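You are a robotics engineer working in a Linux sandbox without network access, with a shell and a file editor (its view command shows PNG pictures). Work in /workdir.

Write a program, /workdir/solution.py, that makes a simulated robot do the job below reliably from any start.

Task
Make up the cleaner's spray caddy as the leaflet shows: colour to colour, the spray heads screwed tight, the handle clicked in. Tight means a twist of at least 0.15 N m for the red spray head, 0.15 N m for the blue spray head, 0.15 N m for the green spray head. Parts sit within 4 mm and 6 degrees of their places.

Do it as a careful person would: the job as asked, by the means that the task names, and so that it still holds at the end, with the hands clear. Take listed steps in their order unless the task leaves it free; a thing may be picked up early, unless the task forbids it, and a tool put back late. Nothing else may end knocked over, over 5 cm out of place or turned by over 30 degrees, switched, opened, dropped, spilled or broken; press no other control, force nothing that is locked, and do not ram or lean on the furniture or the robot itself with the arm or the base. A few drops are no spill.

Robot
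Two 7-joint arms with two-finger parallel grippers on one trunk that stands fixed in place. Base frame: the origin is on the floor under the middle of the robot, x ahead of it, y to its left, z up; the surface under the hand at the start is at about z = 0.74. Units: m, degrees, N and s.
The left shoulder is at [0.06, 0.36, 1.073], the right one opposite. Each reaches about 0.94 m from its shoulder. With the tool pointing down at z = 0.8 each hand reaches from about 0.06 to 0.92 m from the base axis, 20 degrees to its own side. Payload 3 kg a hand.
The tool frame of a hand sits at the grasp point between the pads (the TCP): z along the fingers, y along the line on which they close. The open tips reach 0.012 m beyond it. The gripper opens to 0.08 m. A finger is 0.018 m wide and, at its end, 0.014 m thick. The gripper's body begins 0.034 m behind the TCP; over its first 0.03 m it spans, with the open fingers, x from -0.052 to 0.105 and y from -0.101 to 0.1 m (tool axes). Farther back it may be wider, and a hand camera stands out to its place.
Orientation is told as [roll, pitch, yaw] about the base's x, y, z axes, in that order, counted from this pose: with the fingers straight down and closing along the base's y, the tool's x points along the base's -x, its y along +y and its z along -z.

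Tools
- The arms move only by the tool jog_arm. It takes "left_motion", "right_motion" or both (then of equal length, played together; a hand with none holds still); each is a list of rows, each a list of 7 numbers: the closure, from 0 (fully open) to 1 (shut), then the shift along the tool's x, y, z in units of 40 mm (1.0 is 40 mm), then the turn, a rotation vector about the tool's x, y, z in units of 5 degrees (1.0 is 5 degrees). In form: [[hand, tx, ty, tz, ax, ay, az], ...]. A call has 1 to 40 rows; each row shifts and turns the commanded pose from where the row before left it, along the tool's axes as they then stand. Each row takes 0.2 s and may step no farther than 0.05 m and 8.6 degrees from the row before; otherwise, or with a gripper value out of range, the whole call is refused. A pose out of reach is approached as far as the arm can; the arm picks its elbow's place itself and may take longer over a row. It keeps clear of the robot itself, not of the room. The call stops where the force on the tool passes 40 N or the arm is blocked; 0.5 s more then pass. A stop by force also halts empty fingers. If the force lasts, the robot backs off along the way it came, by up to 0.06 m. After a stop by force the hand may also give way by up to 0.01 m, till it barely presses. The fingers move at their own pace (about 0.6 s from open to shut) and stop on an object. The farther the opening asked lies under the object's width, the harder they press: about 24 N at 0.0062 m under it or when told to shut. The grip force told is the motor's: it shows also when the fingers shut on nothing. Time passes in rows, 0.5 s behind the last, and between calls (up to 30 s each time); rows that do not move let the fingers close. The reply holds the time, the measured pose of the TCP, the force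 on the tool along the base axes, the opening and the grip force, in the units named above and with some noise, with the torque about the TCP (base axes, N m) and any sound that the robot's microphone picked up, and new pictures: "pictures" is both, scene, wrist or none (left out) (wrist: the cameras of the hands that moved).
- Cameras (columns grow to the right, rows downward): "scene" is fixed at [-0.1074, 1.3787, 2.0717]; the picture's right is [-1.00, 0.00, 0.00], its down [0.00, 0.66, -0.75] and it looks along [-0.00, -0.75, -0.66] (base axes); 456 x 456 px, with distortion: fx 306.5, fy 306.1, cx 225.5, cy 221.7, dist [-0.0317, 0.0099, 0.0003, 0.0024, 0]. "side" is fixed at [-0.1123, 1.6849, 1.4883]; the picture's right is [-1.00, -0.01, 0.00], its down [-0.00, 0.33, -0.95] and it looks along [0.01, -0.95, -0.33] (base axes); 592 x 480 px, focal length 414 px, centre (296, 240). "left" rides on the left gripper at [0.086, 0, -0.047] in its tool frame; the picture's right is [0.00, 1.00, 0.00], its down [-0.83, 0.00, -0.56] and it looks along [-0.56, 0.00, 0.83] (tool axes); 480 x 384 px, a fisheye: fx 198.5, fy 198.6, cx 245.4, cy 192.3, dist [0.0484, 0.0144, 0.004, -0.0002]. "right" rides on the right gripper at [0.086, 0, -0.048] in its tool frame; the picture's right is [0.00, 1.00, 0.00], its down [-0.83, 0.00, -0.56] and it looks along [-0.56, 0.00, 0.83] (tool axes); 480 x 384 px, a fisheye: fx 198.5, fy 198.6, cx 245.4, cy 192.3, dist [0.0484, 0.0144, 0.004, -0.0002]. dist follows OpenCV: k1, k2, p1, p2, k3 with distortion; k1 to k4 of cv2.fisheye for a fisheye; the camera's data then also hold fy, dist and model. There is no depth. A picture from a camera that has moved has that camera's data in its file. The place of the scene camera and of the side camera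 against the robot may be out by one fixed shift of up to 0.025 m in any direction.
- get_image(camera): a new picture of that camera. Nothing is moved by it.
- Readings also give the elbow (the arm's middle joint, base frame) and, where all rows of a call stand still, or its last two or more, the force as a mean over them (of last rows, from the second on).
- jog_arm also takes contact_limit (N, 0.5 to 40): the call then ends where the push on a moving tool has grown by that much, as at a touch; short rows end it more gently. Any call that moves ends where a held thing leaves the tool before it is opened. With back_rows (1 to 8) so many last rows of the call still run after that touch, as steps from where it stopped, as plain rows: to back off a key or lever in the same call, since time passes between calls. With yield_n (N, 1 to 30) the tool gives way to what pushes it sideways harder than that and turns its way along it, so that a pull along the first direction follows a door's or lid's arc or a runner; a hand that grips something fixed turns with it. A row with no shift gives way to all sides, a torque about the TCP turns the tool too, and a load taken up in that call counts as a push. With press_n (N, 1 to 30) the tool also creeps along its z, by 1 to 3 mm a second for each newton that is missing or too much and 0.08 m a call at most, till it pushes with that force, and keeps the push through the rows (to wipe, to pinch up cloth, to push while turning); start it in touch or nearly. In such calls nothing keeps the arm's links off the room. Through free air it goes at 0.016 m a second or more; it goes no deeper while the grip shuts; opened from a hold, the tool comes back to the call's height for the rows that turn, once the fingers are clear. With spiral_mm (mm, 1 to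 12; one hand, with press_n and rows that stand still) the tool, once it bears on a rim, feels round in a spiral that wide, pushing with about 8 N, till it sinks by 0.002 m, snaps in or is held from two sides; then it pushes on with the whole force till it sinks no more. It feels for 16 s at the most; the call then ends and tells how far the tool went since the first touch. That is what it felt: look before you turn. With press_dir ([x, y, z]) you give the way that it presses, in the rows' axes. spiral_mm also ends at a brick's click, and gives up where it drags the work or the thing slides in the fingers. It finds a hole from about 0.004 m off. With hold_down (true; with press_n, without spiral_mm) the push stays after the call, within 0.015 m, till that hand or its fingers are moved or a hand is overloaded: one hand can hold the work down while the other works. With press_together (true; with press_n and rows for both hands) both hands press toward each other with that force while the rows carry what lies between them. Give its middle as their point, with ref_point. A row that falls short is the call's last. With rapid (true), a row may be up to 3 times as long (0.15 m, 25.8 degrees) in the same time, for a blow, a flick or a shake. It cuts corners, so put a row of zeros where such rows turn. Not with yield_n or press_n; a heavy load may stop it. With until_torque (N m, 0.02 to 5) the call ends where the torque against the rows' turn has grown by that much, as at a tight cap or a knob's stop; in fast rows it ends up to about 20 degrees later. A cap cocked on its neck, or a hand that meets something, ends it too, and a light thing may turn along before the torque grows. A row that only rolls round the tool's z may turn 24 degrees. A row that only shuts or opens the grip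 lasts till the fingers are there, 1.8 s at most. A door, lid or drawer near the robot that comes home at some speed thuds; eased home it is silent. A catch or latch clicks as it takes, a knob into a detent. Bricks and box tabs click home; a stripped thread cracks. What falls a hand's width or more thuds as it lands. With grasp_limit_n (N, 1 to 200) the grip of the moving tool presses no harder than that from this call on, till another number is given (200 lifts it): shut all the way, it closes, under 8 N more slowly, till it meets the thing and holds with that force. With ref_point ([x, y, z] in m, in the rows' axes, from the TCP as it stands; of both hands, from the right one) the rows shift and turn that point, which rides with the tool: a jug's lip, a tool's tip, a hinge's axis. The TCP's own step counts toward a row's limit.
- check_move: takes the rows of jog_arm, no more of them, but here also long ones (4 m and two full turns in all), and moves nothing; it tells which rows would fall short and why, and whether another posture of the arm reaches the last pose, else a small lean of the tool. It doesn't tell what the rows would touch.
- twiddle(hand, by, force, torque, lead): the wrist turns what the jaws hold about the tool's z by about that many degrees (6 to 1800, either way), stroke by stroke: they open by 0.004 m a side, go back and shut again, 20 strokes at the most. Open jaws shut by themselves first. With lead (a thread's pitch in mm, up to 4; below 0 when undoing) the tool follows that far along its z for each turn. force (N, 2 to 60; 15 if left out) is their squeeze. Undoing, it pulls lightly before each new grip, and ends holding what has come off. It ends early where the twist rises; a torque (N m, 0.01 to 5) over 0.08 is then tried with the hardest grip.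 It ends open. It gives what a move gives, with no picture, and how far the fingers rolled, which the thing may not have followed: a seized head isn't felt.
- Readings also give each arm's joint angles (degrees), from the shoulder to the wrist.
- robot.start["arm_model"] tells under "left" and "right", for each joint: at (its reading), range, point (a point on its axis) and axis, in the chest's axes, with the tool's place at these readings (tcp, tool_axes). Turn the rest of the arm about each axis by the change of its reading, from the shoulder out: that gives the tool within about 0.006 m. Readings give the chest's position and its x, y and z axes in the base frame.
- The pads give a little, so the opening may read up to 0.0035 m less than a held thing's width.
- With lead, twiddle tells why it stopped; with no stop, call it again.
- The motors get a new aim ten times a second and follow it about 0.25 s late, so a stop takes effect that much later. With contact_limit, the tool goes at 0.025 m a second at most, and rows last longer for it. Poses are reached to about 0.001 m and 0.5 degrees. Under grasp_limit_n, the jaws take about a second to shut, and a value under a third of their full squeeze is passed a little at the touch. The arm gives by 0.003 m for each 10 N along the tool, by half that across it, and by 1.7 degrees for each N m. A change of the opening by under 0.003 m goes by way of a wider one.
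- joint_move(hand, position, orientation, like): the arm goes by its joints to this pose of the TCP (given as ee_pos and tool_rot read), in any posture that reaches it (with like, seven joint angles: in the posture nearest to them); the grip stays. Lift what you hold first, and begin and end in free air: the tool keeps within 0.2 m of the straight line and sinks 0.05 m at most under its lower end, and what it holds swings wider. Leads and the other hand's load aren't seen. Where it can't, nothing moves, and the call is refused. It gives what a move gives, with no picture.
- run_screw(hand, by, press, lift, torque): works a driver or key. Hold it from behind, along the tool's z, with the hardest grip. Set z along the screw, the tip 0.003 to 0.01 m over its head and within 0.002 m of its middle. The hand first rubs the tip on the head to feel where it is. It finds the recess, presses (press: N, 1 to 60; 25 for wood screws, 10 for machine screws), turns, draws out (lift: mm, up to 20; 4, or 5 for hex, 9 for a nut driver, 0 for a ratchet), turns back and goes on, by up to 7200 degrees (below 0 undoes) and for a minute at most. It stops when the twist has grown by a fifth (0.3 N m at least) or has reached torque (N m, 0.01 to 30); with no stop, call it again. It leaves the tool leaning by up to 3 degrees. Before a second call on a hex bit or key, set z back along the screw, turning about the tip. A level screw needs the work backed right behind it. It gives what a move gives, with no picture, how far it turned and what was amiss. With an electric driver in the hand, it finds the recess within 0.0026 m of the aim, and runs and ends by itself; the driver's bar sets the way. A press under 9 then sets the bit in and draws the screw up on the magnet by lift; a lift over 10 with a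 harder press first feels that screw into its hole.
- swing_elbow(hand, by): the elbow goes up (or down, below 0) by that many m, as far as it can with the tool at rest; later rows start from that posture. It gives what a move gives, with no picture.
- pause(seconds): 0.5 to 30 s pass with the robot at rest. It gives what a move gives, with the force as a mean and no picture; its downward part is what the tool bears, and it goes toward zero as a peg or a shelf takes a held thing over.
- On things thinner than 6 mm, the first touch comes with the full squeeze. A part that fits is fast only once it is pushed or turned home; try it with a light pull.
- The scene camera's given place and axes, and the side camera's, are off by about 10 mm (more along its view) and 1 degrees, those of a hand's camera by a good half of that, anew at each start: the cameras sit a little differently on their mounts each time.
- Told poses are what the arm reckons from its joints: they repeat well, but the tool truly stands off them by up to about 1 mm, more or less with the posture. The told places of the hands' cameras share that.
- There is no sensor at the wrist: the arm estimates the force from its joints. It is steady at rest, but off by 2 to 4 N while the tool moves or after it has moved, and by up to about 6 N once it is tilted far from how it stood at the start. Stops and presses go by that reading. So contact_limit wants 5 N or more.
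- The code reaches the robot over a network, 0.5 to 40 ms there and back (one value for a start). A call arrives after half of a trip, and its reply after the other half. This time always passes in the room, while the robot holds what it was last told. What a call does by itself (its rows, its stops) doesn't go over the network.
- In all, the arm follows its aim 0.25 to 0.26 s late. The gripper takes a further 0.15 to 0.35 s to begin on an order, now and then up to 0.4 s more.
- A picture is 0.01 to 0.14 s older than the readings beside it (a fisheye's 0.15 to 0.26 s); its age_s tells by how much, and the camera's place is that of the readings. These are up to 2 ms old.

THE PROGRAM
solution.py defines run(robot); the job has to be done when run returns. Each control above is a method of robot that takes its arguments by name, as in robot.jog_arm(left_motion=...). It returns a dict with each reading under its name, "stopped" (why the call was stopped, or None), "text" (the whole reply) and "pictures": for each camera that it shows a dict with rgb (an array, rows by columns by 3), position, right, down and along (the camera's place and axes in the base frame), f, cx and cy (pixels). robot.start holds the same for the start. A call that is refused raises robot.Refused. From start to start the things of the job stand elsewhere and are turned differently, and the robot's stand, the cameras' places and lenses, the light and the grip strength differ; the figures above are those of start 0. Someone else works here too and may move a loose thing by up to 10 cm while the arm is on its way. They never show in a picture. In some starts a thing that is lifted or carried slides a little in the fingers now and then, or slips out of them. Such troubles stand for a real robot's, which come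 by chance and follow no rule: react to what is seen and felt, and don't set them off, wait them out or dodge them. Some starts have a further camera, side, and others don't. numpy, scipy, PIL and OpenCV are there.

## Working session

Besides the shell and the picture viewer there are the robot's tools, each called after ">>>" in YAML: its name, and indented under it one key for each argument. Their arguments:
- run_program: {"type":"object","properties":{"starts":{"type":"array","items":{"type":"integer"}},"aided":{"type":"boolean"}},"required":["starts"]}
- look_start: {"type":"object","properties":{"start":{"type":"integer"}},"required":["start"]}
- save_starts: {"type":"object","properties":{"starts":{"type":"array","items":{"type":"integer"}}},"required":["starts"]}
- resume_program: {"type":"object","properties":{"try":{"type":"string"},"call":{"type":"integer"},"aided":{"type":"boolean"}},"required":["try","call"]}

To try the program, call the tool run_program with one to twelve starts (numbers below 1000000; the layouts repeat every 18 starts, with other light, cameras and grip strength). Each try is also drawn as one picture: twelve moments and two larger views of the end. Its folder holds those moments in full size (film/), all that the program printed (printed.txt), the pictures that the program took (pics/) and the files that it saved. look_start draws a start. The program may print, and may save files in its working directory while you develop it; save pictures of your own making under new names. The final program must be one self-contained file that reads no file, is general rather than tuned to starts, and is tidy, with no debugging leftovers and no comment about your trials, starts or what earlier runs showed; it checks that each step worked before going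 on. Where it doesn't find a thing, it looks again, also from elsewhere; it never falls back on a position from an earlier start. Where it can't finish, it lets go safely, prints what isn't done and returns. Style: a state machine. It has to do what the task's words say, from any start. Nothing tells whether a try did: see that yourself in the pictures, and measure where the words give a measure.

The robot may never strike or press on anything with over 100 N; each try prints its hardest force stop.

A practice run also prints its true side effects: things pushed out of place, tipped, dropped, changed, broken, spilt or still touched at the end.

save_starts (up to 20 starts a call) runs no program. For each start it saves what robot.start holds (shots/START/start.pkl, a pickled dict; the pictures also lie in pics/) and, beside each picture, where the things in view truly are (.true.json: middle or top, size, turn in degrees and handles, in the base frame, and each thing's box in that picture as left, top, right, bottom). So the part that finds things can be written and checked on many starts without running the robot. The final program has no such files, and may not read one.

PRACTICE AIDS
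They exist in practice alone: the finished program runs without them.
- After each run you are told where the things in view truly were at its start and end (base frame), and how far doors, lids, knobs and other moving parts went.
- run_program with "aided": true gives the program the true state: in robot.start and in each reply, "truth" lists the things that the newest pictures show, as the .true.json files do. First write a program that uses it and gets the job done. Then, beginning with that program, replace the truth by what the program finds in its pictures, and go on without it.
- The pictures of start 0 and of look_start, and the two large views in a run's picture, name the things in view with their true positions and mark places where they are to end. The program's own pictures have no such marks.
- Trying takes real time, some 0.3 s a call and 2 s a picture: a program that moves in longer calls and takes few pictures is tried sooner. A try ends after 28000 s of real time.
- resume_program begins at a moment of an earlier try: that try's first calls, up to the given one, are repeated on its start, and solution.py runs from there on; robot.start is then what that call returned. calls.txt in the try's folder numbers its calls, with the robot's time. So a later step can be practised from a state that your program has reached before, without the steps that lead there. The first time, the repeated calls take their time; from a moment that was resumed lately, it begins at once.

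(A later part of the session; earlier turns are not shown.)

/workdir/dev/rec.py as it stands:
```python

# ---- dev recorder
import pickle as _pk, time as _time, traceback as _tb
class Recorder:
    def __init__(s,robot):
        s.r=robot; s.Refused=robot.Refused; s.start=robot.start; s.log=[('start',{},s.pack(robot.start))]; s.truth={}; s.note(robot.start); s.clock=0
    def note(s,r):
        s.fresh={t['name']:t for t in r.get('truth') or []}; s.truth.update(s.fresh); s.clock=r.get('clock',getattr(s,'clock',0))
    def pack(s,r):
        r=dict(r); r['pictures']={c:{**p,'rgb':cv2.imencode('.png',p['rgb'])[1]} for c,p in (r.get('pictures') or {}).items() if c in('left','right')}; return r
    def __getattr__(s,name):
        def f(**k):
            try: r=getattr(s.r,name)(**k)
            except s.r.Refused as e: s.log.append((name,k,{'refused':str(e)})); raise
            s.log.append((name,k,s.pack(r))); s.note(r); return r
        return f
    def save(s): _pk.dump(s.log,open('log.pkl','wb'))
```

```bash
cd /workdir/dev; cat src/70_job.py
```

```text
# --------------------------------------------------------------------------- the state machine

STATIONS = [(0.48, 0.30, 0, 15), (0.62, 0.35, -30, 15), (0.77, 0.33, 0, 5),
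            (0.74, 0.12, 0, 5), (0.60, 0.10, -60, 15), (0.45, 0.05, 0, 15)]  # x, y, yaw, pitch
SURVEY_HEIGHT = 1.04
TOUCH = 7  # N
STOP_TWIST, TIGHT_TWIST = 0.4, 0.3  # N m: well over the 0.15 asked, as the reading is rough
HOPS = [carry(turn(137.5 * k * Z), 0.55 * MM * k ** 0.5 * Y) for k in range(20)]  # a spiral round a hole
MOST_TROUBLES = 14  # for each part


class State(Enum):
    SURVEY = auto()
    CHOOSE = auto()
    FETCH_CADDY = auto()
    PICK = auto()
    DRAG = auto()
    SET_ASIDE = auto()
    PUT_IN = auto()
    SCREW = auto()
    CLICK = auto()
    INSPECT = auto()
    RECOVER = auto()
    END = auto()


class Job:
    """Each state is the method of its name, which returns the next state or raises Trouble."""

    def __init__(self, robot):
        readings = dict(robot.start)
        self.arms = [Arm(robot, side, readings) for side in ("left", "right")]
        self.arm = self.arms[1]
        self.bench = Bench()
        self.calibrated = False
        self.part = self.plan = None
        self.troubles = Counter()
        self.surveys = self.retries = 0

    def run(self, state=State.SURVEY):
        try:
            while state is not State.END and self.troubles[self.part] <= MOST_TROUBLES:
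                state = self.step(state)
        finally:
            self.end()

    def step(self, state):
        try:
            return getattr(self, state.name.lower())()
        except Trouble as trouble:
            print(f"{state.name}: {trouble}")
            self.troubles[self.part] += 1
            return State.RECOVER

    # ---- moves that several states use

    def use(self, arm):
        """Go on with this arm; the other one waits out of the way."""
        if arm is not self.arm:
            self.travel(self.arm.parking, settle=False)
            self.arm = arm

    def travel(self, goal, settle=True):
        arm = self.arm
        arm.raise_elbow()
        arm.follow(self.bench.obstacles(arm.load and arm.load.thing).route(arm, goal), settle)

    def look(self):
        return self.arm.look(self.bench.known())

    def look_from(self, pose):
        self.travel(pose)
        return self.look()

    def vantage(self, pose):
        """The pose, raised and drawn in until the arm gets there with ample room."""
        arm = self.arm
        obstacles = self.bench.obstacles(arm.load and arm.load.thing)
        pose = arm.in_span(pose, 0.02)
        while obstacles.arm_clearance(arm, pose, arm.opening, arm.load) < AMPLE_GAP:
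            pose = arm.in_span(raised(pose, 0.02), 0.02)
        return pose

    def look_around(self, point):
        """Views of a point from four sides."""
        arm, views = self.arm, []
        for yaw, pitch in ((60, 0), (-30, -15), (-90, 20), (-160, 0)):
            turned = tool_pose(point, heading(point - arm.shoulder) + yaw * arm.outward, pitch)
            pose = turned @ shift([0.026, 0, -0.2])
            pose = self.vantage(raised_to(pose, 0.97))
            if not arm.has_refused(pose):
                views.append(self.look_from(pose))
        return views

    def look_across(self, thing, tool):
        """A view of a thing at right angles to the view from a tool pose."""
        poses = [self.vantage(tool_pose(thing.middle, heading(tool[:3, 1]) + yaw) @ shift([0.03, 0, -0.09]))
                 for yaw in (0, 180)]
        return self.look_from(min(poses, key=lambda pose: abs(self.arm.posture(pose).roll)))

    def approach(self, thing, grasp):
        """Go before a grasp and look whether the thing and its neighbours are still as they were."""
        bench, tool = self.bench, backed_off(thing.pose @ grasp.taking)
        self.arm.set_opening(max(grasp.opening, 0.06))
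        views = [self.look_across(thing, tool), self.look_from(tool)]
        for other in bench.known(thing):
            if other.distance(thing.middle) < 0.12 and has_gone(other, views[1:], bench.known(other)):
                raise Trouble(f"the {other.name} is no longer where it was")
        for some, freedom in ((views[1:], ON_TABLE), (views, [6, 6, 1, 1, 1, 6])):
            pose = bench.track(thing, some, freedom)
            if pose is None or apart(pose, thing.pose)[0] > 8 * MM:
                raise Trouble(f"the {thing.name} is no longer where it was")
        thing.pose = pose

    def grip(self, thing, grasp):
        arm, tool = self.arm, thing.pose @ grasp.taking
        arm.set_opening(grasp.opening)
        arm.move(backed_off(tool, 0.045))
        if arm.push(0.045 * tool[:3, 2], 1.5 * TOUCH, step=4.5 * MM) and apart(arm.pose, tool)[0] > 3 * MM:
            raise Trouble(f"the fingers met something on their way to the {thing.name}")
        arm.set_opening(0)
        if not -4 * MM < arm.opening - grasp.width < (4 + 0.4 * abs(grasp.skew)) * MM:
            raise Trouble(f"the fingers did not close on the {thing.name} as they should")
        miss = inverse(arm.pose) @ tool  # closing, the jaws centre the thing and square it up
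        grip = shift(miss[:3, 3] * (1, 0, 1)) @ turn(rotation_of(miss) * Y) @ inverse(grasp.tool)
        arm.load = Load(thing, grasp, grip, thing.pose)

    def let_go(self):
        self.arm.release()
        self.arm.move(self.arm.in_span(backed_off(self.arm.aim)), settle=True)

    def watch_grip(self, view, least=0.0):
        """See how the load sits in the fingers. Returns whether it has shifted by over `least`."""
        arm, (thing, _, grip, _) = self.arm, self.arm.load
        share, pose = fit_in_hand(thing, grip, view, self.bench.known(thing))
        distance, angle = apart(pose, view.tool @ grip)
        shifted = share > 0.2 and distance > least
        if shifted:
            arm.load = arm.load._replace(grip=inverse(view.tool) @ pose)
            arm.check_load()
        if self.plan.final and (share < 0.2 or angle > 5 and not thing.shape.rack):
            self.plan = self.plan._replace(final=False)
            raise Trouble(f"the {thing.name} no longer sits in the fingers as it should")
        return shifted

    def tool_for(self, pose):
        """Where the tool has to be for its load to be at a pose."""
        return pose @ inverse(self.arm.load.grip)

    # ---- the states

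    def survey(self):
        """Look the table over with both hands. Each further survey looks from other places."""
        bench, views = self.bench, []
        change = (0, 1, -1)[self.surveys % 3]
        self.surveys += 1
        for arm in self.arms:
            self.use(arm)
            arm.set_opening(FULL_OPENING)
            for x, y, yaw, pitch in STATIONS:
                position = [x - 0.04 * abs(change), (y + 0.07 * change) * arm.outward, SURVEY_HEIGHT]
                views.append(self.look_from(tool_pose(position, (yaw - 40 * change) * arm.outward, pitch)))
            if not self.calibrated and calibrate(bench.caddy, views) < 0.4:
                continue
            views += self.look_around(bench.caddy.middle)
        if not self.calibrated:
            self.calibrated = calibrate(bench.caddy, views) > GOOD_MATCH
            if not self.calibrated:
                raise Trouble("the caddy is not to be seen")
        bench.find_caddy(views)
        bench.review(views)
        doubtful = bench.find_parts(views, self.part)[:3]
        for point in doubtful:
            self.use(min(self.arms, key=lambda arm: np.linalg.norm(point - arm.shoulder)))
            views += self.look_around(point)
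        if doubtful:
            bench.find_parts(views, self.part)
        for part in bench.parts:
            if part.pose is None:
                raise Trouble(f"the {part.name} is not to be seen")
        return State.CHOOSE

    def choose(self):
        """Take up the first step of the leaflet that is not done."""
        bench = self.bench
        step = next((step for step in bench.steps if not all(part.done for part in step)), [])
        self.part = min(step, key=lambda part: (part.done, not part.placed, part.snags // 2), default=None)
        if self.part is None:
            return State.INSPECT
        if self.part.placed:
            return State.SCREW if self.part.fastening == "thread" else State.CLICK
        if bench.strain(bench.caddy.pose, self.arms) > 0:
            self.plan = bench.plan_fetch(self.arms)
            if self.plan:
                return State.FETCH_CADDY
        return State.PICK

    def fetch_caddy(self):
        """Pull the caddy within reach."""
        bench, plan = self.bench, self.plan
        self.troubles[self.part] += 1
        self.use(plan.arm)
        self.approach(bench.caddy, plan.grasp)
        self.grip(bench.caddy, plan.grasp)
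        self.arm.move(shift((plan.end - plan.start)[:3, 3]) @ self.arm.aim, step=6 * MM)
        self.let_go()
        bench.find_caddy(self.look_around(bench.caddy.middle))
        return State.CHOOSE

    def pick(self):
        bench, part = self.bench, self.part
        aside, above, _ = bench.misfit(part)
        lift = HOVER + (part.depth if aside < 0.03 else part.shape.rack * (part.lean < 45))
        for _ in range(12):
            plan = plan_move(part, lift, bench.place_of(part), self.arms, bench.obstacles(part))
            if plan is None:
                part.snags += 1
                if part.snags == 1:
                    raise Trouble(f"no grasp brings the {part.name} to its place")
                return State.DRAG
            self.use(plan.arm)
            start, end = plan.start @ plan.grasp.tool, plan.end @ plan.grasp.tool
            if not self.arm.accepts(start):
                self.arm.refused.append(start)
            elif not self.arm.accepts(start, end):
                self.arm.refused.append(end)
            else:
                break
        self.plan, part.pose, self.retries = plan, plan.start, 0
        self.approach(part, plan.grasp)
        self.grip(part, plan.grasp)
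        arm = self.arm
        if part.fastening == "thread" and aside < 4 * MM and abs(above) < 0.01:  # off its thread again
            arm.jog([turn(angle * Z, part.pose[:3, 3]) @ raised(arm.aim, 0.3 * MM * angle)
                     for angle in range(16)])
        arm.move(arm.in_span(raised(arm.aim, lift)), step=0.01)
        return State.PUT_IN if plan.final else State.SET_ASIDE

    def drag(self):
        """Draw a part that no grasp gets at into the open, under the shut fingertips."""
        part = self.part
        self.troubles[part] += 1
        plan = plan_drag(part, self.arms, self.bench.obstacles(part))
        if plan is None:
            raise Trouble(f"no hand gets at the {part.name}")
        self.use(plan.arm)
        arm, tool = self.arm, part.pose @ plan.grasp.tool
        arm.set_opening(0)
        self.travel(backed_off(tool), settle=False)
        arm.move(raised(tool, 4 * MM), step=0.01)
        if not arm.push(-0.022 * Z, TOUCH, step=MM):
            raise Trouble(f"the {part.name} is no longer where it was")
        arm.jog([raised(arm.aim, -2.5 * MM)] * 2)
        arm.push((plan.end - plan.start)[:3, 3], 2 * TOUCH, step=4 * MM)
        part.pose = plan.end
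        arm.move(raised(arm.aim, 0.01))
        arm.move(arm.in_span(backed_off(arm.aim)))
        return State.SURVEY

    def set_aside(self):
        """Put the part down on the table, to take it anew from there."""
        self.troubles[self.part] += 1
        self.put_down(self.plan.end)
        return State.CHOOSE

    def put_down(self, pose):
        arm, height = self.arm, self.arm.load.thing.shape.rack + HOVER
        self.watch_grip(self.look_from(self.tool_for(raised(pose, height))))
        arm.move(self.tool_for(raised(pose, height - 0.015)))
        arm.push(-(height - 0.014) * Z, TOUCH)
        self.let_go()
        self.part.pose = pose

    def put_in(self):
        """Line the part up over its place by sight, let it in by touch, and see that it sits."""
        arm, bench, part = self.arm, self.bench, self.part
        top = max((other.pose[2, 3] + other.shape.height for other in bench.parts if other.placed), default=0)
        clear = raised_to(raised(self.plan.end, part.depth + 2 * HOVER), top + 0.012)
        view = self.look_from(arm.in_span(self.tool_for(clear)))
        self.watch_grip(view)
        if not bench.track_caddy([view]):
            bench.find_caddy(self.look_around(bench.caddy.middle))
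        place = self.line_up()
        arm.heard = ""
        self.insert(place)
        self.let_go()
        part.turned = 0.0
        part.pose = place
        views = [self.look(), self.look_across(part, arm.aim)]
        bench.track_caddy(views)
        if not bench.confirm(part, views):
            raise Trouble(f"the {part.name} is not seen to sit in its place")
        print(f"The {part.name} is in.")
        return State.CHOOSE

    def line_up(self):
        """Bring the load right over its hole. Returns its place."""
        arm, bench, part = self.arm, self.bench, self.part
        obstacles, grasp, height = bench.obstacles(part), arm.load.grasp, part.depth + HOVER

        def effort(twin):
            tool = self.tool_for(raised(bench.place_of(part), grasp.slide) @ twin)
            return obstacles.effort(arm, tool, grasp.opening, height - grasp.slide)

        twin = min(twins(part.shape, np.eye(4)), key=lambda twin: effort(twin)
                   + apart(bench.place_of(part) @ twin, part.pose)[1] / 200)
        if effort(twin) == np.inf:
            self.plan = self.plan._replace(final=False)
            raise Trouble(f"the {part.name} cannot be put in as it is held now")
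        self.travel(self.tool_for(raised(bench.place_of(part) @ twin, height)))
        for _ in range(3):
            view = self.look()
            self.watch_grip(view, 1.2 * MM)
            if not bench.track_caddy([view]):
                raise Trouble("the caddy is no longer where it was")
            for base in part.onto:
                fit(base, [view], [1.5, 1.5, 0.3, 0, 0, 2], bench.known(base), (4, 3, 2, 2))
            place = bench.place_of(part) @ twin
            distance, angle = apart(raised(place, height), part.pose)
            if distance < 2.5 * MM and angle < 1.5:
                break
            arm.move(self.tool_for(raised(place, height)), step=0.01, settle=True)
        return place

    def insert(self, place):
        """Let the load down into its place. Where it meets a rim, try beside that."""
        arm, part = self.arm, self.part
        goal = raised(place, arm.load.grasp.slide)
        depth = part.depth - arm.load.grasp.slide
        height, hop, lags = depth + 15 * MM, 0, [arm.lag]
        for _ in HOPS:
            aside = np.mean(lags, axis=0) * (1, 1, 0) + carry(turn(heading(arm.aim[:3, 1]) * Z), HOPS[hop])
            aim = shift(aside) @ self.tool_for(goal)
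            lifted = raised(arm.aim, height - (part.pose - goal)[2, 3] - arm.lag[2])
            arm.follow(arm.line(arm.aim, lifted) + arm.line(lifted, raised(aim, height)))
            lags.append(arm.lag)
            for force, enough in ((TOUCH, 4.8 * MM), (1.5 * TOUCH, 14 * MM)):  # it may have slid in the grip
                arm.push(-((arm.aim - aim)[2, 3] + MM) * Z, force)
                left = (part.pose - goal)[2, 3]
                if left < min(enough, depth - 10 * MM):
                    return
                if left > depth - 8 * MM or part.fastening == "thread":
                    break
            hop = 0 if self.watch_grip(self.look(), 2 * MM) else hop + 1
            left = (part.pose - goal)[2, 3]
            if left < 3 * MM:
                return
            height = left + 4 * MM if hop else depth + 4 * MM
        raise Trouble(f"the {part.name} does not go in")

    def screw(self):
        """Give the spray head a stroke of its thread."""
        bench, head = self.bench, self.part
        obstacles = bench.obstacles(head, *head.onto)
        strokes = []
        for arm, grasp in itertools.product(self.arms, SCREWING_GRASPS):
            tool = head.pose @ grasp.tool
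            if obstacles.effort(arm, tool, grasp.opening, 0) < np.inf:
                room = WIDEST_ROLL + arm.posture(tool).roll
                strokes.append((room + 200 * (arm is self.arm and room > 60), room, arm, grasp))
        if not strokes:
            raise Trouble(f"no hand gets at the {head.name} to turn it")
        _, room, arm, grasp = max(strokes, key=lambda stroke: stroke[0])
        self.use(arm)
        view = self.look_from(backed_off(head.pose @ grasp.tool))
        bench.track_caddy([view])
        pose = bench.track(head, [view], [2, 2, 0.5, 0, 0, 10])
        if pose is None:
            raise Trouble(f"the {head.name} is no longer where it was")
        head.pose = turn(swing(pose[:3, 2], Z), carry(pose, 0.04 * Z)) @ pose
        self.grip(head, grasp)
        room = min(room, WIDEST_ROLL + arm.roll)
        free_run = THREAD_TURN - 30 - head.turned
        angle, pace = (min(room, free_run), 8) if free_run > 10 else (min(room, max(free_run + 50, 25)), 3)
        start = arm.pose
        poses = [arm.aim @ shift(THREAD_PITCH * some / 360 * Z) @ turn(some * Z)
                 for some in np.linspace(0, angle, int(angle / pace) + 2)[1:]]
        stopped = arm.jog(poses, until_torque=STOP_TWIST)
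        if stopped and "torque" in stopped and free_run <= 10:
            arm.jog([arm.aim @ turn(some * Z) for some in (1, 2, 3, 3.5, 3.5, 3.5)])
        head.turned += wrap(heading(start[:3, 0]) - heading(arm.pose[:3, 0]), angle / 2)
        arm.check_load()
        moment = arm.reading("moment")[2]
        arm.set_opening(grasp.opening)
        moment -= arm.reading("moment")[2]
        self.let_go()
        if abs(moment) > TIGHT_TWIST and head.turned > THREAD_TURN - 20:
            head.fastened = True
            print(f"The {head.name} is tight: {abs(moment):.2f} N m after {head.turned:.0f} degrees.")
        elif stopped and free_run > 10 and stopped != OUT_OF_REACH or head.turned > THREAD_TURN + 120:
            raise Trouble(f"the {head.name} does not run on its thread")
        return State.CHOOSE

    def click(self):
        """Press the handle home with the shut fingertips."""
        bench, handle = self.bench, self.part
        obstacles = bench.obstacles(handle)
        top = carry(handle.pose, HANDLE.height * Z) + 12 * MM * Z
        tools = [tool_pose(top, heading(handle.pose[:3, 0]) + yaw) for yaw in range(0, 360, 90)]
        cost, arm, tool = min(((obstacles.effort(arm, tool, 0, 0) + (arm is not self.arm), arm, tool)
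                               for arm in self.arms for tool in tools), key=lambda option: option[0])
        if cost == np.inf:
            raise Trouble("no hand gets at the handle to press it")
        self.use(arm)
        self.travel(backed_off(tool), settle=False)
        arm.set_opening(0)
        arm.move(backed_off(tool, 8 * MM))
        arm.push(-0.02 * Z, 22, step=MM)
        above = (arm.pose - bench.place_of(handle))[2, 3] - HANDLE.height - 12 * MM
        arm.move(backed_off(tool))
        snapped = any("snap" in arm.heard or "click" in arm.heard for arm in self.arms)
        if above > (3 if snapped else 1.2) * MM:
            raise Trouble("the handle has not clicked in")
        handle.fastened = True
        print("The handle has clicked in.")
        return State.CHOOSE

    def inspect(self):
        """Look the finished caddy over from all sides."""
        bench = self.bench
        self.arm.set_opening(FULL_OPENING)
        views = self.look_around(bench.caddy.middle + 0.06 * Z)
        bench.find_caddy(views)
        bench.review(views)
        if not all(part.done for part in bench.parts):
            raise Trouble("the caddy is not as the leaflet shows")
        return State.END

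    def recover(self):
        """Get the hand free, then try again with the load or look the table over anew."""
        arm, part = self.arm, self.part
        carried = arm.load and arm.load.thing is part and not part.placed
        if carried and arm.holds():
            lift = np.clip(0.95 - part.pose[2, 3], 0, part.depth + HOVER)
            arm.move(arm.in_span(raised(arm.aim, lift)), step=0.01)
            self.retries += 1
            if self.plan.final and self.retries < 3:
                return State.PUT_IN
            self.put_down(plan_rest(arm, self.bench.obstacles(part)))
        else:
            if carried:
                part.pose = raised(part.pose, TABLE - carry(part.pose, part.shape.corners)[:, 2].min())
            arm.load = None
            arm.set_opening(arm.opening + 16 * MM)
            back = np.clip(SURVEY_HEIGHT - arm.aim[2, 3], 0, APPROACH)
            arm.jog(arm.line(arm.aim, arm.in_span(backed_off(arm.aim, back)), 0.02))
        arm.unwind()
        return State.SURVEY

    def end(self):
        """Leave nothing in the hand, get the hands clear, and tell how things stand."""
        arm = self.arm
        try:
            if arm.holds() and arm.load.thing is self.part and not self.part.placed:
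                with contextlib.suppress(Trouble):
                    self.put_down(plan_rest(arm, self.bench.obstacles(self.part)))
            if arm.holds():
                arm.push((TABLE - arm.aim[2, 3]) * Z, TOUCH)
            if arm.load:
                self.let_go()
            self.travel(arm.parking)
        except Trouble as trouble:
            print(f"END: {trouble}")
        undone = [part.name for part in self.bench.parts if not part.done]
        print(f"Not done: {', '.join(undone)}." if undone else "The caddy is made up.")


def run(robot):
    Job(robot).run()
```

```bash
cd /workdir/dev; cat src/00_base.py src/20_vision.py
```

```text
"""Make up the spray caddy as its leaflet shows.

Bottles, refills, spray heads, handle, squeegee and brush go in, in the leaflet's order. Every
thing is found by fitting its shape to the pictures of the hand cameras, and every grasp and way
is checked against what stands around. The state machine is the class Job at the end.

Poses are 4 x 4 matrices in the base frame. Lengths are in m (shapes in mm), angles in degrees.
"""
import contextlib
import itertools
from collections import Counter, namedtuple
from enum import Enum, auto
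from functools import lru_cache

import cv2
import numpy as np
from scipy import ndimage
from scipy.spatial import ConvexHull, cKDTree
from scipy.spatial.distance import cdist
from scipy.spatial.transform import Rotation

MM = 0.001
TABLE = 0.74
X, Y, Z = np.eye(3)


class Trouble(Exception):
    """A step did not work; the state machine looks again and decides how to go on."""


# ---------------------------------------------------------------------------------- geometry

def unit(vectors):
    return vectors / (np.linalg.norm(vectors, axis=-1, keepdims=True) + 1e-12)


def across(vector, axis):
    """The unit vector nearest to `vector` that stands square to `axis`."""
    return unit(vector - (vector @ axis) * axis)


def wrap(angle, about=0.0):
    return about + (angle - about + 180) % 360 - 180


def shift(offset):
    pose = np.eye(4)
    pose[:3, 3] = offset
    return pose


def turn(rotation, point=(0, 0, 0)):
    """A turn by a rotation vector about a point."""
    pose = np.eye(4)
    pose[:3, :3] = cv2.Rodrigues(np.radians(rotation))[0]
    pose[:3, 3] = point - pose[:3, :3] @ point
    return pose


def rotation_of(pose):
    return Rotation.from_matrix(pose[:3, :3]).as_rotvec(degrees=True)


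def inverse(pose):
    result = np.eye(4)
    result[:3, :3] = pose[:3, :3].T
    result[:3, 3] = -pose[:3, 3] @ pose[:3, :3]
    return result


def carry(pose, points):
    """Points given in a pose's frame, in the frame that the pose is given in."""
    return points @ pose[:3, :3].T + pose[:3, 3]


def angle_between(a, b):
    return np.degrees(np.arccos(np.clip(a @ b, -1, 1)))


def swing(a, b):
    """The shortest rotation vector that takes direction a to direction b."""
    return unit(np.cross(a, b)) * angle_between(a, b)


def heading(vector):
    return np.degrees(np.arctan2(vector[1], vector[0]))


def apart(a, b):
    """Distance and angle between two poses."""
    return np.linalg.norm(a[:3, 3] - b[:3, 3]), np.linalg.norm(rotation_of(inverse(a) @ b))


FINGERS_DOWN = turn(180 * Y)


def tool_pose(position, yaw=0.0, pitch=0.0):
    return shift(position) @ turn(yaw * Z) @ turn(pitch * Y) @ FINGERS_DOWN


# ------------------------------------------------------------------------------------ vision

FAINT = ("pale", None)  # paints that hardly stand out from the table
DARK = ("black", "dark")
GAMMA = 2.2
FIELD_OF_VIEW = 1.1  # radians from the camera's axis


def ramp(value, low, high):
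    return np.clip((value - low) / (high - low), 0, 1)


def likeness(paint, colours):
    """How much colours look like a paint, from 0 to 1. The table's colour is (1, 1, 1)."""
    red, green, blue = np.moveaxis(np.log(np.maximum(colours, 0) + 0.06), -1, 0)
    light = colours.max(axis=-1)
    if paint == "red":
        return ramp(red - green + 0.6 * (blue - green) * (blue < green), 0.2, 0.45)
    if paint == "green":
        return ramp(np.minimum(green - red, 2 * (green - blue)), 0.1, 0.32)
    if paint == "blue":
        return ramp(np.minimum(blue - red, 2 * (blue - green)), 0.33, 0.6)
    if paint == "yellow":
        return ramp(green - blue - np.abs(red - green), 0.35, 0.65) * ramp(light, 0.35, 0.55)
    if paint == "brown":
        return ramp(red - blue, 0.2, 0.85) * ramp(np.abs(red - green - 0.42), 0.32, 0.12)
    plain = ramp(np.abs(red - green), 0.3, 0.15)
    if paint == "grey":
        return plain * ramp(light, 0.95, 0.8) * ramp(np.abs(blue - red - 0.22), 0.19, 0.11)
    plain *= ramp(np.abs(blue - red), 0.5, 0.3)
    if paint in ("black", "dark"):
        return plain * ramp(light, 0.55, 0.38)
    return plain * ramp(light, 0.35, 0.55)


class Thing:
    """A shape at a pose, which is None while the thing has not been found."""

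    def __init__(self, name, shape, pose=None):
        self.name, self.shape, self.pose = name, shape, pose

    def at(self, pose):
        return Thing(self.name, self.shape, pose)

    @property
    def middle(self):
        return carry(self.pose, self.shape.middle)

    @property
    def lean(self):
        return angle_between(self.pose[:3, 2], Z)

    @property
    def shows_from(self):
        """The height below which a rack may hide the thing."""
        return TABLE + self.shape.rack if self.shape.rack and self.lean < 20 else 0.0

    def distance(self, points):
        return self.shape.distance(carry(inverse(self.pose), points))

    def depths(self, pieces, eye, points):
        """Like `depths`, for some of this thing's pieces."""
        found = np.full(len(points), np.inf)
        middle = self.middle - eye
        near = middle @ middle - (unit(points - eye) @ middle) ** 2 < self.shape.radius ** 2
        if pieces and near.any():
            found[near] = depths(pieces, self.pose, eye, points[near])
        return found


def depths(pieces, pose, eye, points):
    """Where the lines of sight to points meet the pieces at this pose: 0 at the eye, 1 at the point."""
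    rays = (points - eye) @ pose[:3, :3]
    origin = carry(inverse(pose), eye)
    return np.min([piece.hit(origin, rays) for piece in pieces], axis=0)


class View:
    """A picture of a hand's fisheye camera, with the hand as it stood.

    Its colours count from that of the table, as it shows between the known `things`.
    """

    def __init__(self, picture, arm, things):
        self.arm, self.reckoned = arm, arm.reckoned
        self.focal = np.array([picture["f"], picture["fy"]])
        self.centre = np.array([picture["cx"], picture["cy"]]) - 0.5
        self.lens = np.r_[picture["dist"][::-1], 1]
        rgb = np.asarray(picture["rgb"], np.float32)
        self.size = np.array(rgb.shape[1::-1])
        self.hand = hand_solids(round(arm.opening / MM))
        self.mask_hand()
        seen = rgb[self.unexplained(things)][::7]
        low, high = np.percentile(seen.min(axis=1), (60, 90))
        white = np.median(seen[(seen.min(axis=1) >= low) & (seen.min(axis=1) <= high)], axis=0)
        self.colours = rgb / np.maximum(white, 1)

    def mask_hand(self):
        """Mark the pixels that the gripper's body leaves free, and those that the fingers do too."""
        self.field = np.zeros(self.size[::-1], np.uint8)
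        radius = self.focal[0] * FIELD_OF_VIEW * np.polyval(self.lens, FIELD_OF_VIEW ** 2)
        cv2.circle(self.field, self.centre.astype(int), int(radius), 1, -1)
        cv2.rectangle(self.field, (0, 0), self.size - 1, 0, 5)
        self.field[self.silhouette(self.hand[4:5], self.tool, 3)] = 0
        self.open_field = (self.field > 0) & ~self.silhouette(self.hand[:4], self.tool, 3)

    @property
    def tool(self):
        return self.arm.bias @ self.reckoned

    @property
    def camera(self):
        return self.tool @ self.arm.mount

    @property
    def eye(self):
        return self.camera[:3, 3]

    def project(self, points):
        local = carry(inverse(self.camera), points)
        radius = np.sqrt(local[..., 0] ** 2 + local[..., 1] ** 2) + 1e-12
        angle = np.minimum(np.arctan2(radius, local[..., 2]), 1.6)
        scale = angle * np.polyval(self.lens, angle ** 2) / radius
        return self.centre + self.focal * local[..., :2] * scale[..., None]

    def silhouette(self, solids, pose, margin):
        mask = np.zeros(self.size[::-1], np.uint8)
        for solid in solids:
            points = carry(pose, solid.outline(carry(inverse(pose), self.eye))[0])
            if len(points) > 2:
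                pixels = self.project(points)
                around = pixels - self.project(points.mean(axis=0))
                cv2.fillPoly(mask, [pixels[np.argsort(heading(around.T))].round().astype(np.int32)], 1)
        return cv2.dilate(mask, None, iterations=margin) > 0

    def unexplained(self, things):
        """The pixels that show neither the hand nor one of the things."""
        pixels = self.open_field.copy()
        for thing in things:
            pixels &= ~self.silhouette(thing.shape.solids, thing.pose, 2)
        return pixels if pixels.sum() > 1000 else self.open_field

    def read(self, image, pixels):
        """An image's values at the nearest pixels."""
        columns, rows = ((pixels[..., i] + 0.5).clip(0, self.size[i] - 1).astype(int) for i in (0, 1))
        return image[..., rows, columns]

    def sample(self, pixels):
        """Colours between the pixels."""
        if not pixels.size:
            return np.zeros((*pixels.shape[:-1], 3))
        grid = pixels.reshape(len(pixels), -1, 2).astype(np.float32)
        colours = cv2.remap(self.colours, grid, None, cv2.INTER_CUBIC, borderMode=cv2.BORDER_REPLICATE)
        return colours.reshape(*pixels.shape[:-1], 3)

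    def sees(self, points, others=(), depth=0.99):
        seen = self.read(self.field, self.project(points)) > 0
        seen[seen] = depths(self.hand[:4], self.tool, self.eye, points[seen]) > depth
        for other in others:
            seen[seen] = other.depths(other.shape.solids, self.eye, points[seen]) > depth
        return seen

    def stands_out(self, paint, points, others):
        """Which points have nothing behind them that looks like the paint."""
        alike = DARK if paint in DARK else (paint,)
        free = np.isinf(depths(self.hand[:2], self.tool, self.eye, points)) | (paint not in DARK)
        for other in others:
            pieces = [piece for piece in other.shape.pieces if piece.paint in alike]
            free &= np.isinf(other.depths(pieces, self.eye, points))
        return free

    def outlines(self, thing, others):
        """For each piece of a thing: its paint, its outline where in sight, and the way out.

        A top face that is seen at a glancing angle mirrors the light and shows no paint.
        """
        shape, axes = thing.shape, thing.pose[:3, :3]
        eye = carry(inverse(thing.pose), self.eye)
        for piece in shape.traced:
            points, outward, faces = piece.outline(eye)
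            free = np.ones(len(points), bool)
            for solid in shape.solids:
                if solid is piece:
                    continue
                if solid.paint == piece.paint and solid in shape.traced:
                    free &= np.isinf(solid.hit(eye, points + MM * outward - eye))
                free &= solid.hit(eye, points - eye) > 0.99
            glare = ((faces @ axes[2] > 0.6) & ((faces * unit(eye - points)).sum(axis=1) < 0.52))[free]
            points, outward = carry(thing.pose, points[free]), outward[free] @ axes.T
            seen = self.sees(points, others) & (points[:, 2] > thing.shows_from)
            if piece in shape.solids and piece.paint not in FAINT and seen.any():
                seen &= self.stands_out(piece.paint, points + 1.5 * MM * outward, others)
            elif piece.paint == "dark":  # a hole is dark only while it is empty
                seen &= self.sees(points - 3 * MM * outward, others, 1.1)
            for paint, some in ((piece.paint, seen & ~glare), (None, seen & glare)):
                if some.any():
                    yield paint, points[some], outward[some]

    def edges(self, paint, points, outward, reach):
        """Look for a paint's edge within `reach` pixels of outline points.

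        Returns how far out it lies (pixels), how plain it is (0 to 1), by how many pixels the
        outline goes out for each m that its point moves, and how much the point counts: a short
        side of the outline tells nearly as much as a long one.
        """
        pixels = self.project(points)
        slopes = (self.project(points[:, None] + 1e-5 * np.eye(3)) - pixels[:, None]) / 1e-5
        along = np.einsum("ni,nij->nj", np.cross(points - self.eye, outward), slopes)
        normal = unit(along[:, ::-1] * (1, -1))
        steps = np.arange(-reach - 2, reach + 3)
        line = pixels[:, None] + steps[:, None] * normal[:, None]
        outer, inner = (self.sample(line + side * normal[:, None]).clip(0) for side in (0.8, -0.8))
        strength = np.linalg.norm(outer ** GAMMA - inner ** GAMMA, axis=-1)
        before, here, after = strength[:, 1:-3], strength[:, 2:-2], strength[:, 3:-1]
        change = (outer - inner)[:, 2:-2]
        contrast = np.linalg.norm(change, axis=-1)
        if paint == "dark":
            fitting = ramp(change.mean(axis=-1), 0.01, 0.08)
        elif paint == "black":
            fitting = ramp(change.mean(axis=-1), 0.01, 0.12) * likeness(paint, 0.7 * inner[:, 1:-3])
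        elif paint == "grey":
            fitting = ramp(likeness(paint, inner[:, 1:-3]), 0, 0.5) * ramp(contrast, 0.03, 0.2)
        elif paint in FAINT:
            fitting = 0.5 * ramp(contrast, 0.04, 0.2)
        else:
            inside = likeness(paint, self.sample(line))
            fitting = ramp(inside[:, :-4] - inside[:, 4:], 0.05, 0.6) * ramp(contrast, 0.02, 0.2)
        merit = (here >= before) * (here > after) * fitting
        rank = merit * np.sqrt(contrast) * np.exp(-0.5 * (steps[2:-2] / reach) ** 2)
        best = np.arange(len(points)), rank.argmax(axis=1)
        bend = np.minimum((before - 2 * here + after)[best], -1e-6)
        offset = best[1] - reach + np.clip(0.5 * (before - after)[best] / bend, -0.5, 0.5)
        length = 1 / ramp(cdist(pixels, pixels), 1.5, 0).sum(axis=1)
        worth = 8 * length / (4 + ramp(normal @ normal.T, 0.7, 0.95) @ length)
        return offset, merit[best], np.einsum("nij,nj->ni", slopes, normal), worth

    def measure(self, thing, others, reach):
        """All outline points of a thing with what `edges` finds for them; None if out of sight."""
        found = [(points, np.full(len(points), paint not in FAINT),
                  *self.edges(paint, points, outward, reach))
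                 for paint, points, outward in self.outlines(thing, others)]
        return [np.concatenate(column) for column in zip(*found)] or None


def twist(amounts):
    return shift(amounts[:3] * MM) @ turn(amounts[3:])


def twist_slopes(frame, points, slopes):
    """Slopes against a point's motion, as slopes against a twist (mm, degrees) of a frame."""
    moments = np.cross(points - frame[:3, 3], slopes)
    return np.c_[slopes @ frame[:3, :3] * MM, np.radians(moments @ frame[:3, :3])]


ARM_ERROR = np.array([0.4, 0.4, 0.4, 0.1, 0.1, 0.1])
MOUNT_ERROR, BIAS_ERROR = [0.1, 0.1, 0.1, 0.6, 0.6, 0.6], [1, 1, 1]


def fit(thing, views, freedom, others=(), reaches=(6, 4, 3, 2, 2), frame=None, arms=(), faint=0.0):
    """Move a thing till its outline lies on the edges in the views. Returns the share that does.

    `freedom` tells how far it may shift (mm) along and turn about the axes of `frame` (unless
    given: the base's axes at its middle). Mount and bias of `arms` are fitted along with it.
    `faint` is how much the faint parts of the outline count in the share.
    """
    frame = shift(thing.middle) if frame is None else frame
    start = inverse(frame) @ thing.pose
    settings = [(arm.mount, arm.bias) for arm in arms]
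    stiffness = np.diag(np.r_[freedom, (MOUNT_ERROR + BIAS_ERROR) * len(arms)].clip(1e-3) ** -2.0)
    amounts = np.zeros(len(stiffness))
    share = 0.0
    for reach in reaches:
        systems, marks = [], []
        for view in views:
            measured = view.measure(thing, others, reach)
            if measured:
                points, bold, offset, merit, slopes, worth = measured
                hand = twist_slopes(view.tool, points, slopes)
                matrix = np.hstack([twist_slopes(frame, points, slopes)]
                                   + [-np.c_[hand, slopes * MM] * (arm is view.arm) for arm in arms])
                slack = hand * ARM_ERROR * (len(views) > 1)
                leeway = np.maximum(1.2, 0.8 * MM * np.linalg.norm(slopes, axis=1))
                systems.append((matrix, slack, offset, merit * worth * (1.2 / leeway) ** 2, np.zeros(6)))
                marks.append((bold.clip(faint) * worth, merit > 0.15, leeway))
        if not systems:
            return 0.0
        step = np.zeros(len(amounts))
        for scale in (0.6 * reach, 0.35 * reach, 0.25 * reach):
            normal, pull = stiffness.copy(), -stiffness @ amounts
            for matrix, slack, offset, merit, error in systems:
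                rest = offset - matrix @ step
                weight = merit / (1 + ((rest - slack @ error) / scale) ** 2) ** 2
                give = np.linalg.solve(np.eye(6) + slack.T * weight @ slack, slack.T * weight)
                error[:] = give @ rest
                weighted = matrix.T * weight - matrix.T * weight @ slack @ give
                normal += weighted @ matrix
                pull += weighted @ offset
            step = np.linalg.solve(normal, pull)
        amounts += step
        thing.pose = frame @ twist(amounts[:6]) @ start
        for arm, (mount, bias), change in zip(arms, settings, amounts[6:].reshape(-1, 9)):
            arm.adjust(twist(change[:6]) @ mount, shift(change[6:] * MM) @ bias)
        worth, plain, leeway = map(np.concatenate, zip(*marks))
        miss = np.concatenate([offset - matrix @ step - slack @ error
                               for matrix, slack, offset, _, error in systems])
        share = worth @ (plain * ramp(np.abs(miss) / leeway, 1.5, 0.6)) / (worth.sum() + 3)
    return share
```

```bash
cd /workdir/dev; cat m2.py m3.py par.sh; cat replay.py; cat hooks.py
```

```text
"""in-hand fit over recorded runs"""
from replay import *
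import re
out=[]; j=None
for d in sorted(glob.glob('/workdir/runs/02[6789]_start*')+glob.glob('/workdir/runs/03*_start*'))[int(sys.argv[1])::2]:
    run=d.split('/')[-1]; R=Replay(run); ks=sorted(R.S,key=lambda k:(k[0],k[1]!='choose')); G=[int(x) for x in re.findall(r'grip \[(\d+)\]',open(d+'/dev.txt').read())]
    for k,k2 in zip(ks,ks[1:]):
        if k[1]!='put_in' or R.S[k]['part'] not in (9,10): continue
        j=j or R.job(*k); restore(j,R.S[k]); t=j.part
        for i in [g for g in G if k[0]<g<=k2[0]][:3]:
            v=R.view(j,i); T=R.truth(i)[tn(t.name)]; g=j.arm.load.grip; sc,P=fit_in_hand(t,g,v,j.bench.known(t)); u=t.at(P)
            out.append((run,i,t.name,round(np.linalg.norm(t.at(v.tool@g).middle-T['centre'])/MM,1),round(np.linalg.norm(u.middle-T['centre'])/MM,1),round(u.lean,1),T['tilt'],round(sc,2),round(j.arm.load.grasp.tool[0,3]/MM)))
pickle.dump(out,open(f'/tmp/hand_{sys.argv[1]}.pkl','wb'))
import pickle,numpy as np
O=sum((pickle.load(open(f'/tmp/hand_{i}.pkl','rb')) for i in (0,1)),[])
print(len(O),'median err',np.median([o[4] for o in O]),'p90',np.percentile([o[4] for o in O],90),'tilt p90',np.percentile([abs(o[5]-o[6]) for o in O],90))
for o in [o for o in O if o[0]!='026_start37']:
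    if o[3]>2.5 or o[4]>2 or abs(o[5]-o[6])>1.3: print(*o)
export OMP_NUM_THREADS=1 OPENBLAS_NUM_THREADS=1
python3 $1 "$2" > /tmp/a.txt 2>&1 &
python3 $1 "$3" > /tmp/b.txt 2>&1; wait; cat /tmp/a.txt /tmp/b.txt
from env import *
exec(open('/workdir/dev/rec.py').read()); exec(open('/workdir/dev/hooks.py').read())
print=_print
class Done(Exception): pass
class Replay:
    class Refused(Exception): pass
    def __init__(s,run,call=0):
        s.L=pickle.load(open(f'/workdir/runs/{run}/log.pkl','rb')); s.S=pickle.load(open(f'/workdir/runs/{run}/snap.pkl','rb')); s.run=run; s.i=call; s.start=s.L[0][2]; s.stop=10**9
    def reply(s,i):
        r=dict(s.L[i][2]); r['pictures']={c:{**p,'rgb':cv2.imdecode(p['rgb'],1)} for c,p in (r.get('pictures') or {}).items()}; return r
    def rd(s,i):
        d={}
        for n,k,r in s.L[:i+1]: d.update(r)
        return d
    def truth(s,i): return {t['name']:t for n,k,r in s.L[:i+1] for t in r.get('truth') or []}
    def job(s,call,state=None):
        key=max((k for k in s.S if k[0]<=call and state in(None,k[1])),key=lambda k:(k[0],k[1]!='choose')); s.start={**s.L[0][2],**s.S[key]['rd']}; j=Job(s); restore(j,s.S[key]); s.fix(j,key); s.i=key[0]; s.key=key; return j
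    def fix(s,j,key):
        if 'bias' not in s.S[key]['arms'][0]:
            for a,m in zip(j.arms,pickle.load(open(f'/workdir/runs/{s.run}/setting.pkl','rb'))): a.adjust(*m)
    def view(s,j,i):
        c=s.L[i][1]['camera']; a=j.arms[c=='right']; a.readings.update(s.rd(i)); a.check_load() if a.holds() else 0; return View(s.reply(i)['pictures'][c],a,j.bench.known())
    def views(s,j,a,b): return [s.view(j,i) for i in range(a,min(b+1,len(s.L))) if s.L[i][0]=='get_image']
    def __getattr__(s,name):
        def f(**k):
            s.i+=1
            if s.i>s.stop or s.L[s.i][0]!=name: raise Done(s.i,name)
            return s.reply(s.i)
        return f

# ---- dev hooks
_NAME={'handle':'black carrying handle','squeegee':'small yellow squeegee','brush':'keyboard brush','caddy':'spray caddy'}
_tn=lambda n: _NAME.get(n,n.replace('bottle','label bottle'))
_CAP=7.9; _DEV=[]; _SNAP={}; _print=print
def print(*a):
    t=' '.join(map(str,a)); _DEV.append('  > '+t)
    if not t.startswith('The ') or 'made up' in t: _print(t)
def dlog(*a): _DEV.append(' '.join(str(np.round(x,1)) if isinstance(x,np.ndarray) else f'{x:.3f}' if isinstance(x,float) else str(x) for x in a))
def snapshot(job):
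    b=job.bench; P=b.parts; gi=lambda t,g:(t.grasps if t in P else CADDY_GRASPS)
    def gd(g): return dict(vars(g))
    pl=job.plan
    return dict(arms=[dict(mount=a.mount,told_mount=a.told_mount,bias=a.bias,aim=a.aim,closure=a.closure,refused=list(a.refused),load=a.load and (a.load.thing.name,gd(a.load.grasp),a.load.grip,a.load.origin)) for a in job.arms],
      arm=job.arms.index(job.arm),caddy=b.caddy.pose,parts=[{k:v for k,v in vars(p).items() if k in('pose','placed','fastened','turned','snags')} for p in P],leaflets=[l.pose for l in b.leaflets],clutter=b.clutter,
      part=job.part and P.index(job.part),plan=pl and (pl.cost,job.arms.index(pl.arm),gd(pl.grasp),pl.start,pl.end,pl.final),calibrated=job.calibrated,rd={k:v for k,v in job.arm.readings.items() if k not in('pictures','truth')})
def restore(job,s):
    b=job.bench; P=b.parts; b.caddy.pose=s['caddy']; b.clutter=s['clutter']; b.leaflets=[Thing('leaflet',LEAFLET,l) for l in s['leaflets']]
    def G(d): g=Grasp.__new__(Grasp); vars(g).update(d); return g
    for p,d in zip(P,s['parts']): vars(p).update(d)
    for a,d in zip(job.arms,s['arms']):
        vars(a).update(d); l=d['load']
        if l: a.load=Load([t for t in [b.caddy,*P] if t.name==l[0]][0],G(l[1]),l[2],l[3])
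    job.arm=job.arms[s['arm']]; job.part=None if s['part'] is None else P[s['part']]; pl=s['plan']; job.plan=pl and Plan(pl[0],job.arms[pl[1]],G(pl[2]),*pl[3:]); job.calibrated=s['calibrated']
def _err(R,t):
    u=R.truth.get(_tn(t.name))
    if not u or t.pose is None: return ''
    return f"{t.name} err {np.round((t.middle-u['centre'])/MM,1)} tilt {t.lean:.1f}/{u['tilt']} yaw {heading(t.pose[:3,0]):.1f}/{wrap(u['yaw']-90*('head' in t.name)):.1f} foot {u['foot_top_z'][0]}"
def hook(job,R):
    def wrap_state(n,f):
        def g():
            _SNAP[len(R.log)-1,n]=snapshot(job); t0=_time.process_time()
            if n=='survey' and job.troubles[job.part]>_CAP: raise Exception('dev cap')
            if n!='choose': dlog(f'[{len(R.log)-1} {R.clock}s] {n.upper()}',job.part and job.part.name)
            try: return f()
            except Trouble as e: dlog(f'  !! [{len(R.log)-1}]',e); raise
            finally:
                if n=='pick' and job.plan: pl=job.plan; dlog('  plan',pl.arm.side,f'cost {pl.cost:.1f} w {pl.grasp.width/MM:.0f} skew {pl.grasp.skew} lean {angle_between((pl.start@pl.grasp.tool)[:3,2],-Z):.0f} final {pl.final} opening {job.arm.opening}')
                if n in('survey','inspect'):
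                    for t in job.bench.known():
                        if _err(R,t): dlog('  ',_err(R,t))
                elif n!='choose' and job.part and _err(R,job.part): dlog('  ',_err(R,job.part))
        return g
    for s in State:
        n=s.name.lower()
        if n!='end': setattr(job,n,wrap_state(n,getattr(job,n)))
    wg=job.watch_grip
    def watch(view,*a):
        g=job.arm.load.grip; r=wg(view,*a); d=job.arm.load.grip@inverse(g); dlog(f'  grip [{len(R.log)-1}]',d[:3,3]/MM,rotation_of(d),_err(R,job.arm.load.thing)); return r
    job.watch_grip=watch
    for a in job.arms:
        def push(offset,force,*r,_p=a.push,_a=a,**k):
            p0=_a.pose; res=_p(offset,force,*r,**k); dlog(f'  push [{len(R.log)-1}] {np.linalg.norm(offset)/MM:.1f} went {apart(p0,_a.pose)[0]/MM:.1f} hit {res} z {_a.pose[2,3]:.4f} F',_a.reading('ft_force')); return res
        a.push=push
def run(robot):
    R=Recorder(robot); t0=_time.time(); first=State.SURVEY
    if _RESUME: R.start={**_RESUME[1]['rd'],**R.start,'pictures':{c:dict(position=0*X,right=X,down=Y,along=Z) for c in('left','right')}}
    job=Job(R)
    if _RESUME: restore(job,_RESUME[1]); first=State[_RESUME[0].upper()]
    hook(job,R)
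    try: _MAIN(job,R) if '_MAIN' in globals() else job.run(first)
    except Exception: print(_tb.format_exc()[-(9 if 'dev cap' in _tb.format_exc() else 500):]); dlog(_tb.format_exc())
    for i,(n,k,r) in enumerate(R.log):
        if r.get('heard'): dlog('heard',i,r.get('heard'))
    dlog('calls',len(R.log),'clock',R.clock,'real',round(_time.time()-t0))
    R.save(); open('dev.txt','w').write('\n'.join(_DEV)+'\n'); _pk.dump(_SNAP,open('snap.pkl','wb'))
```

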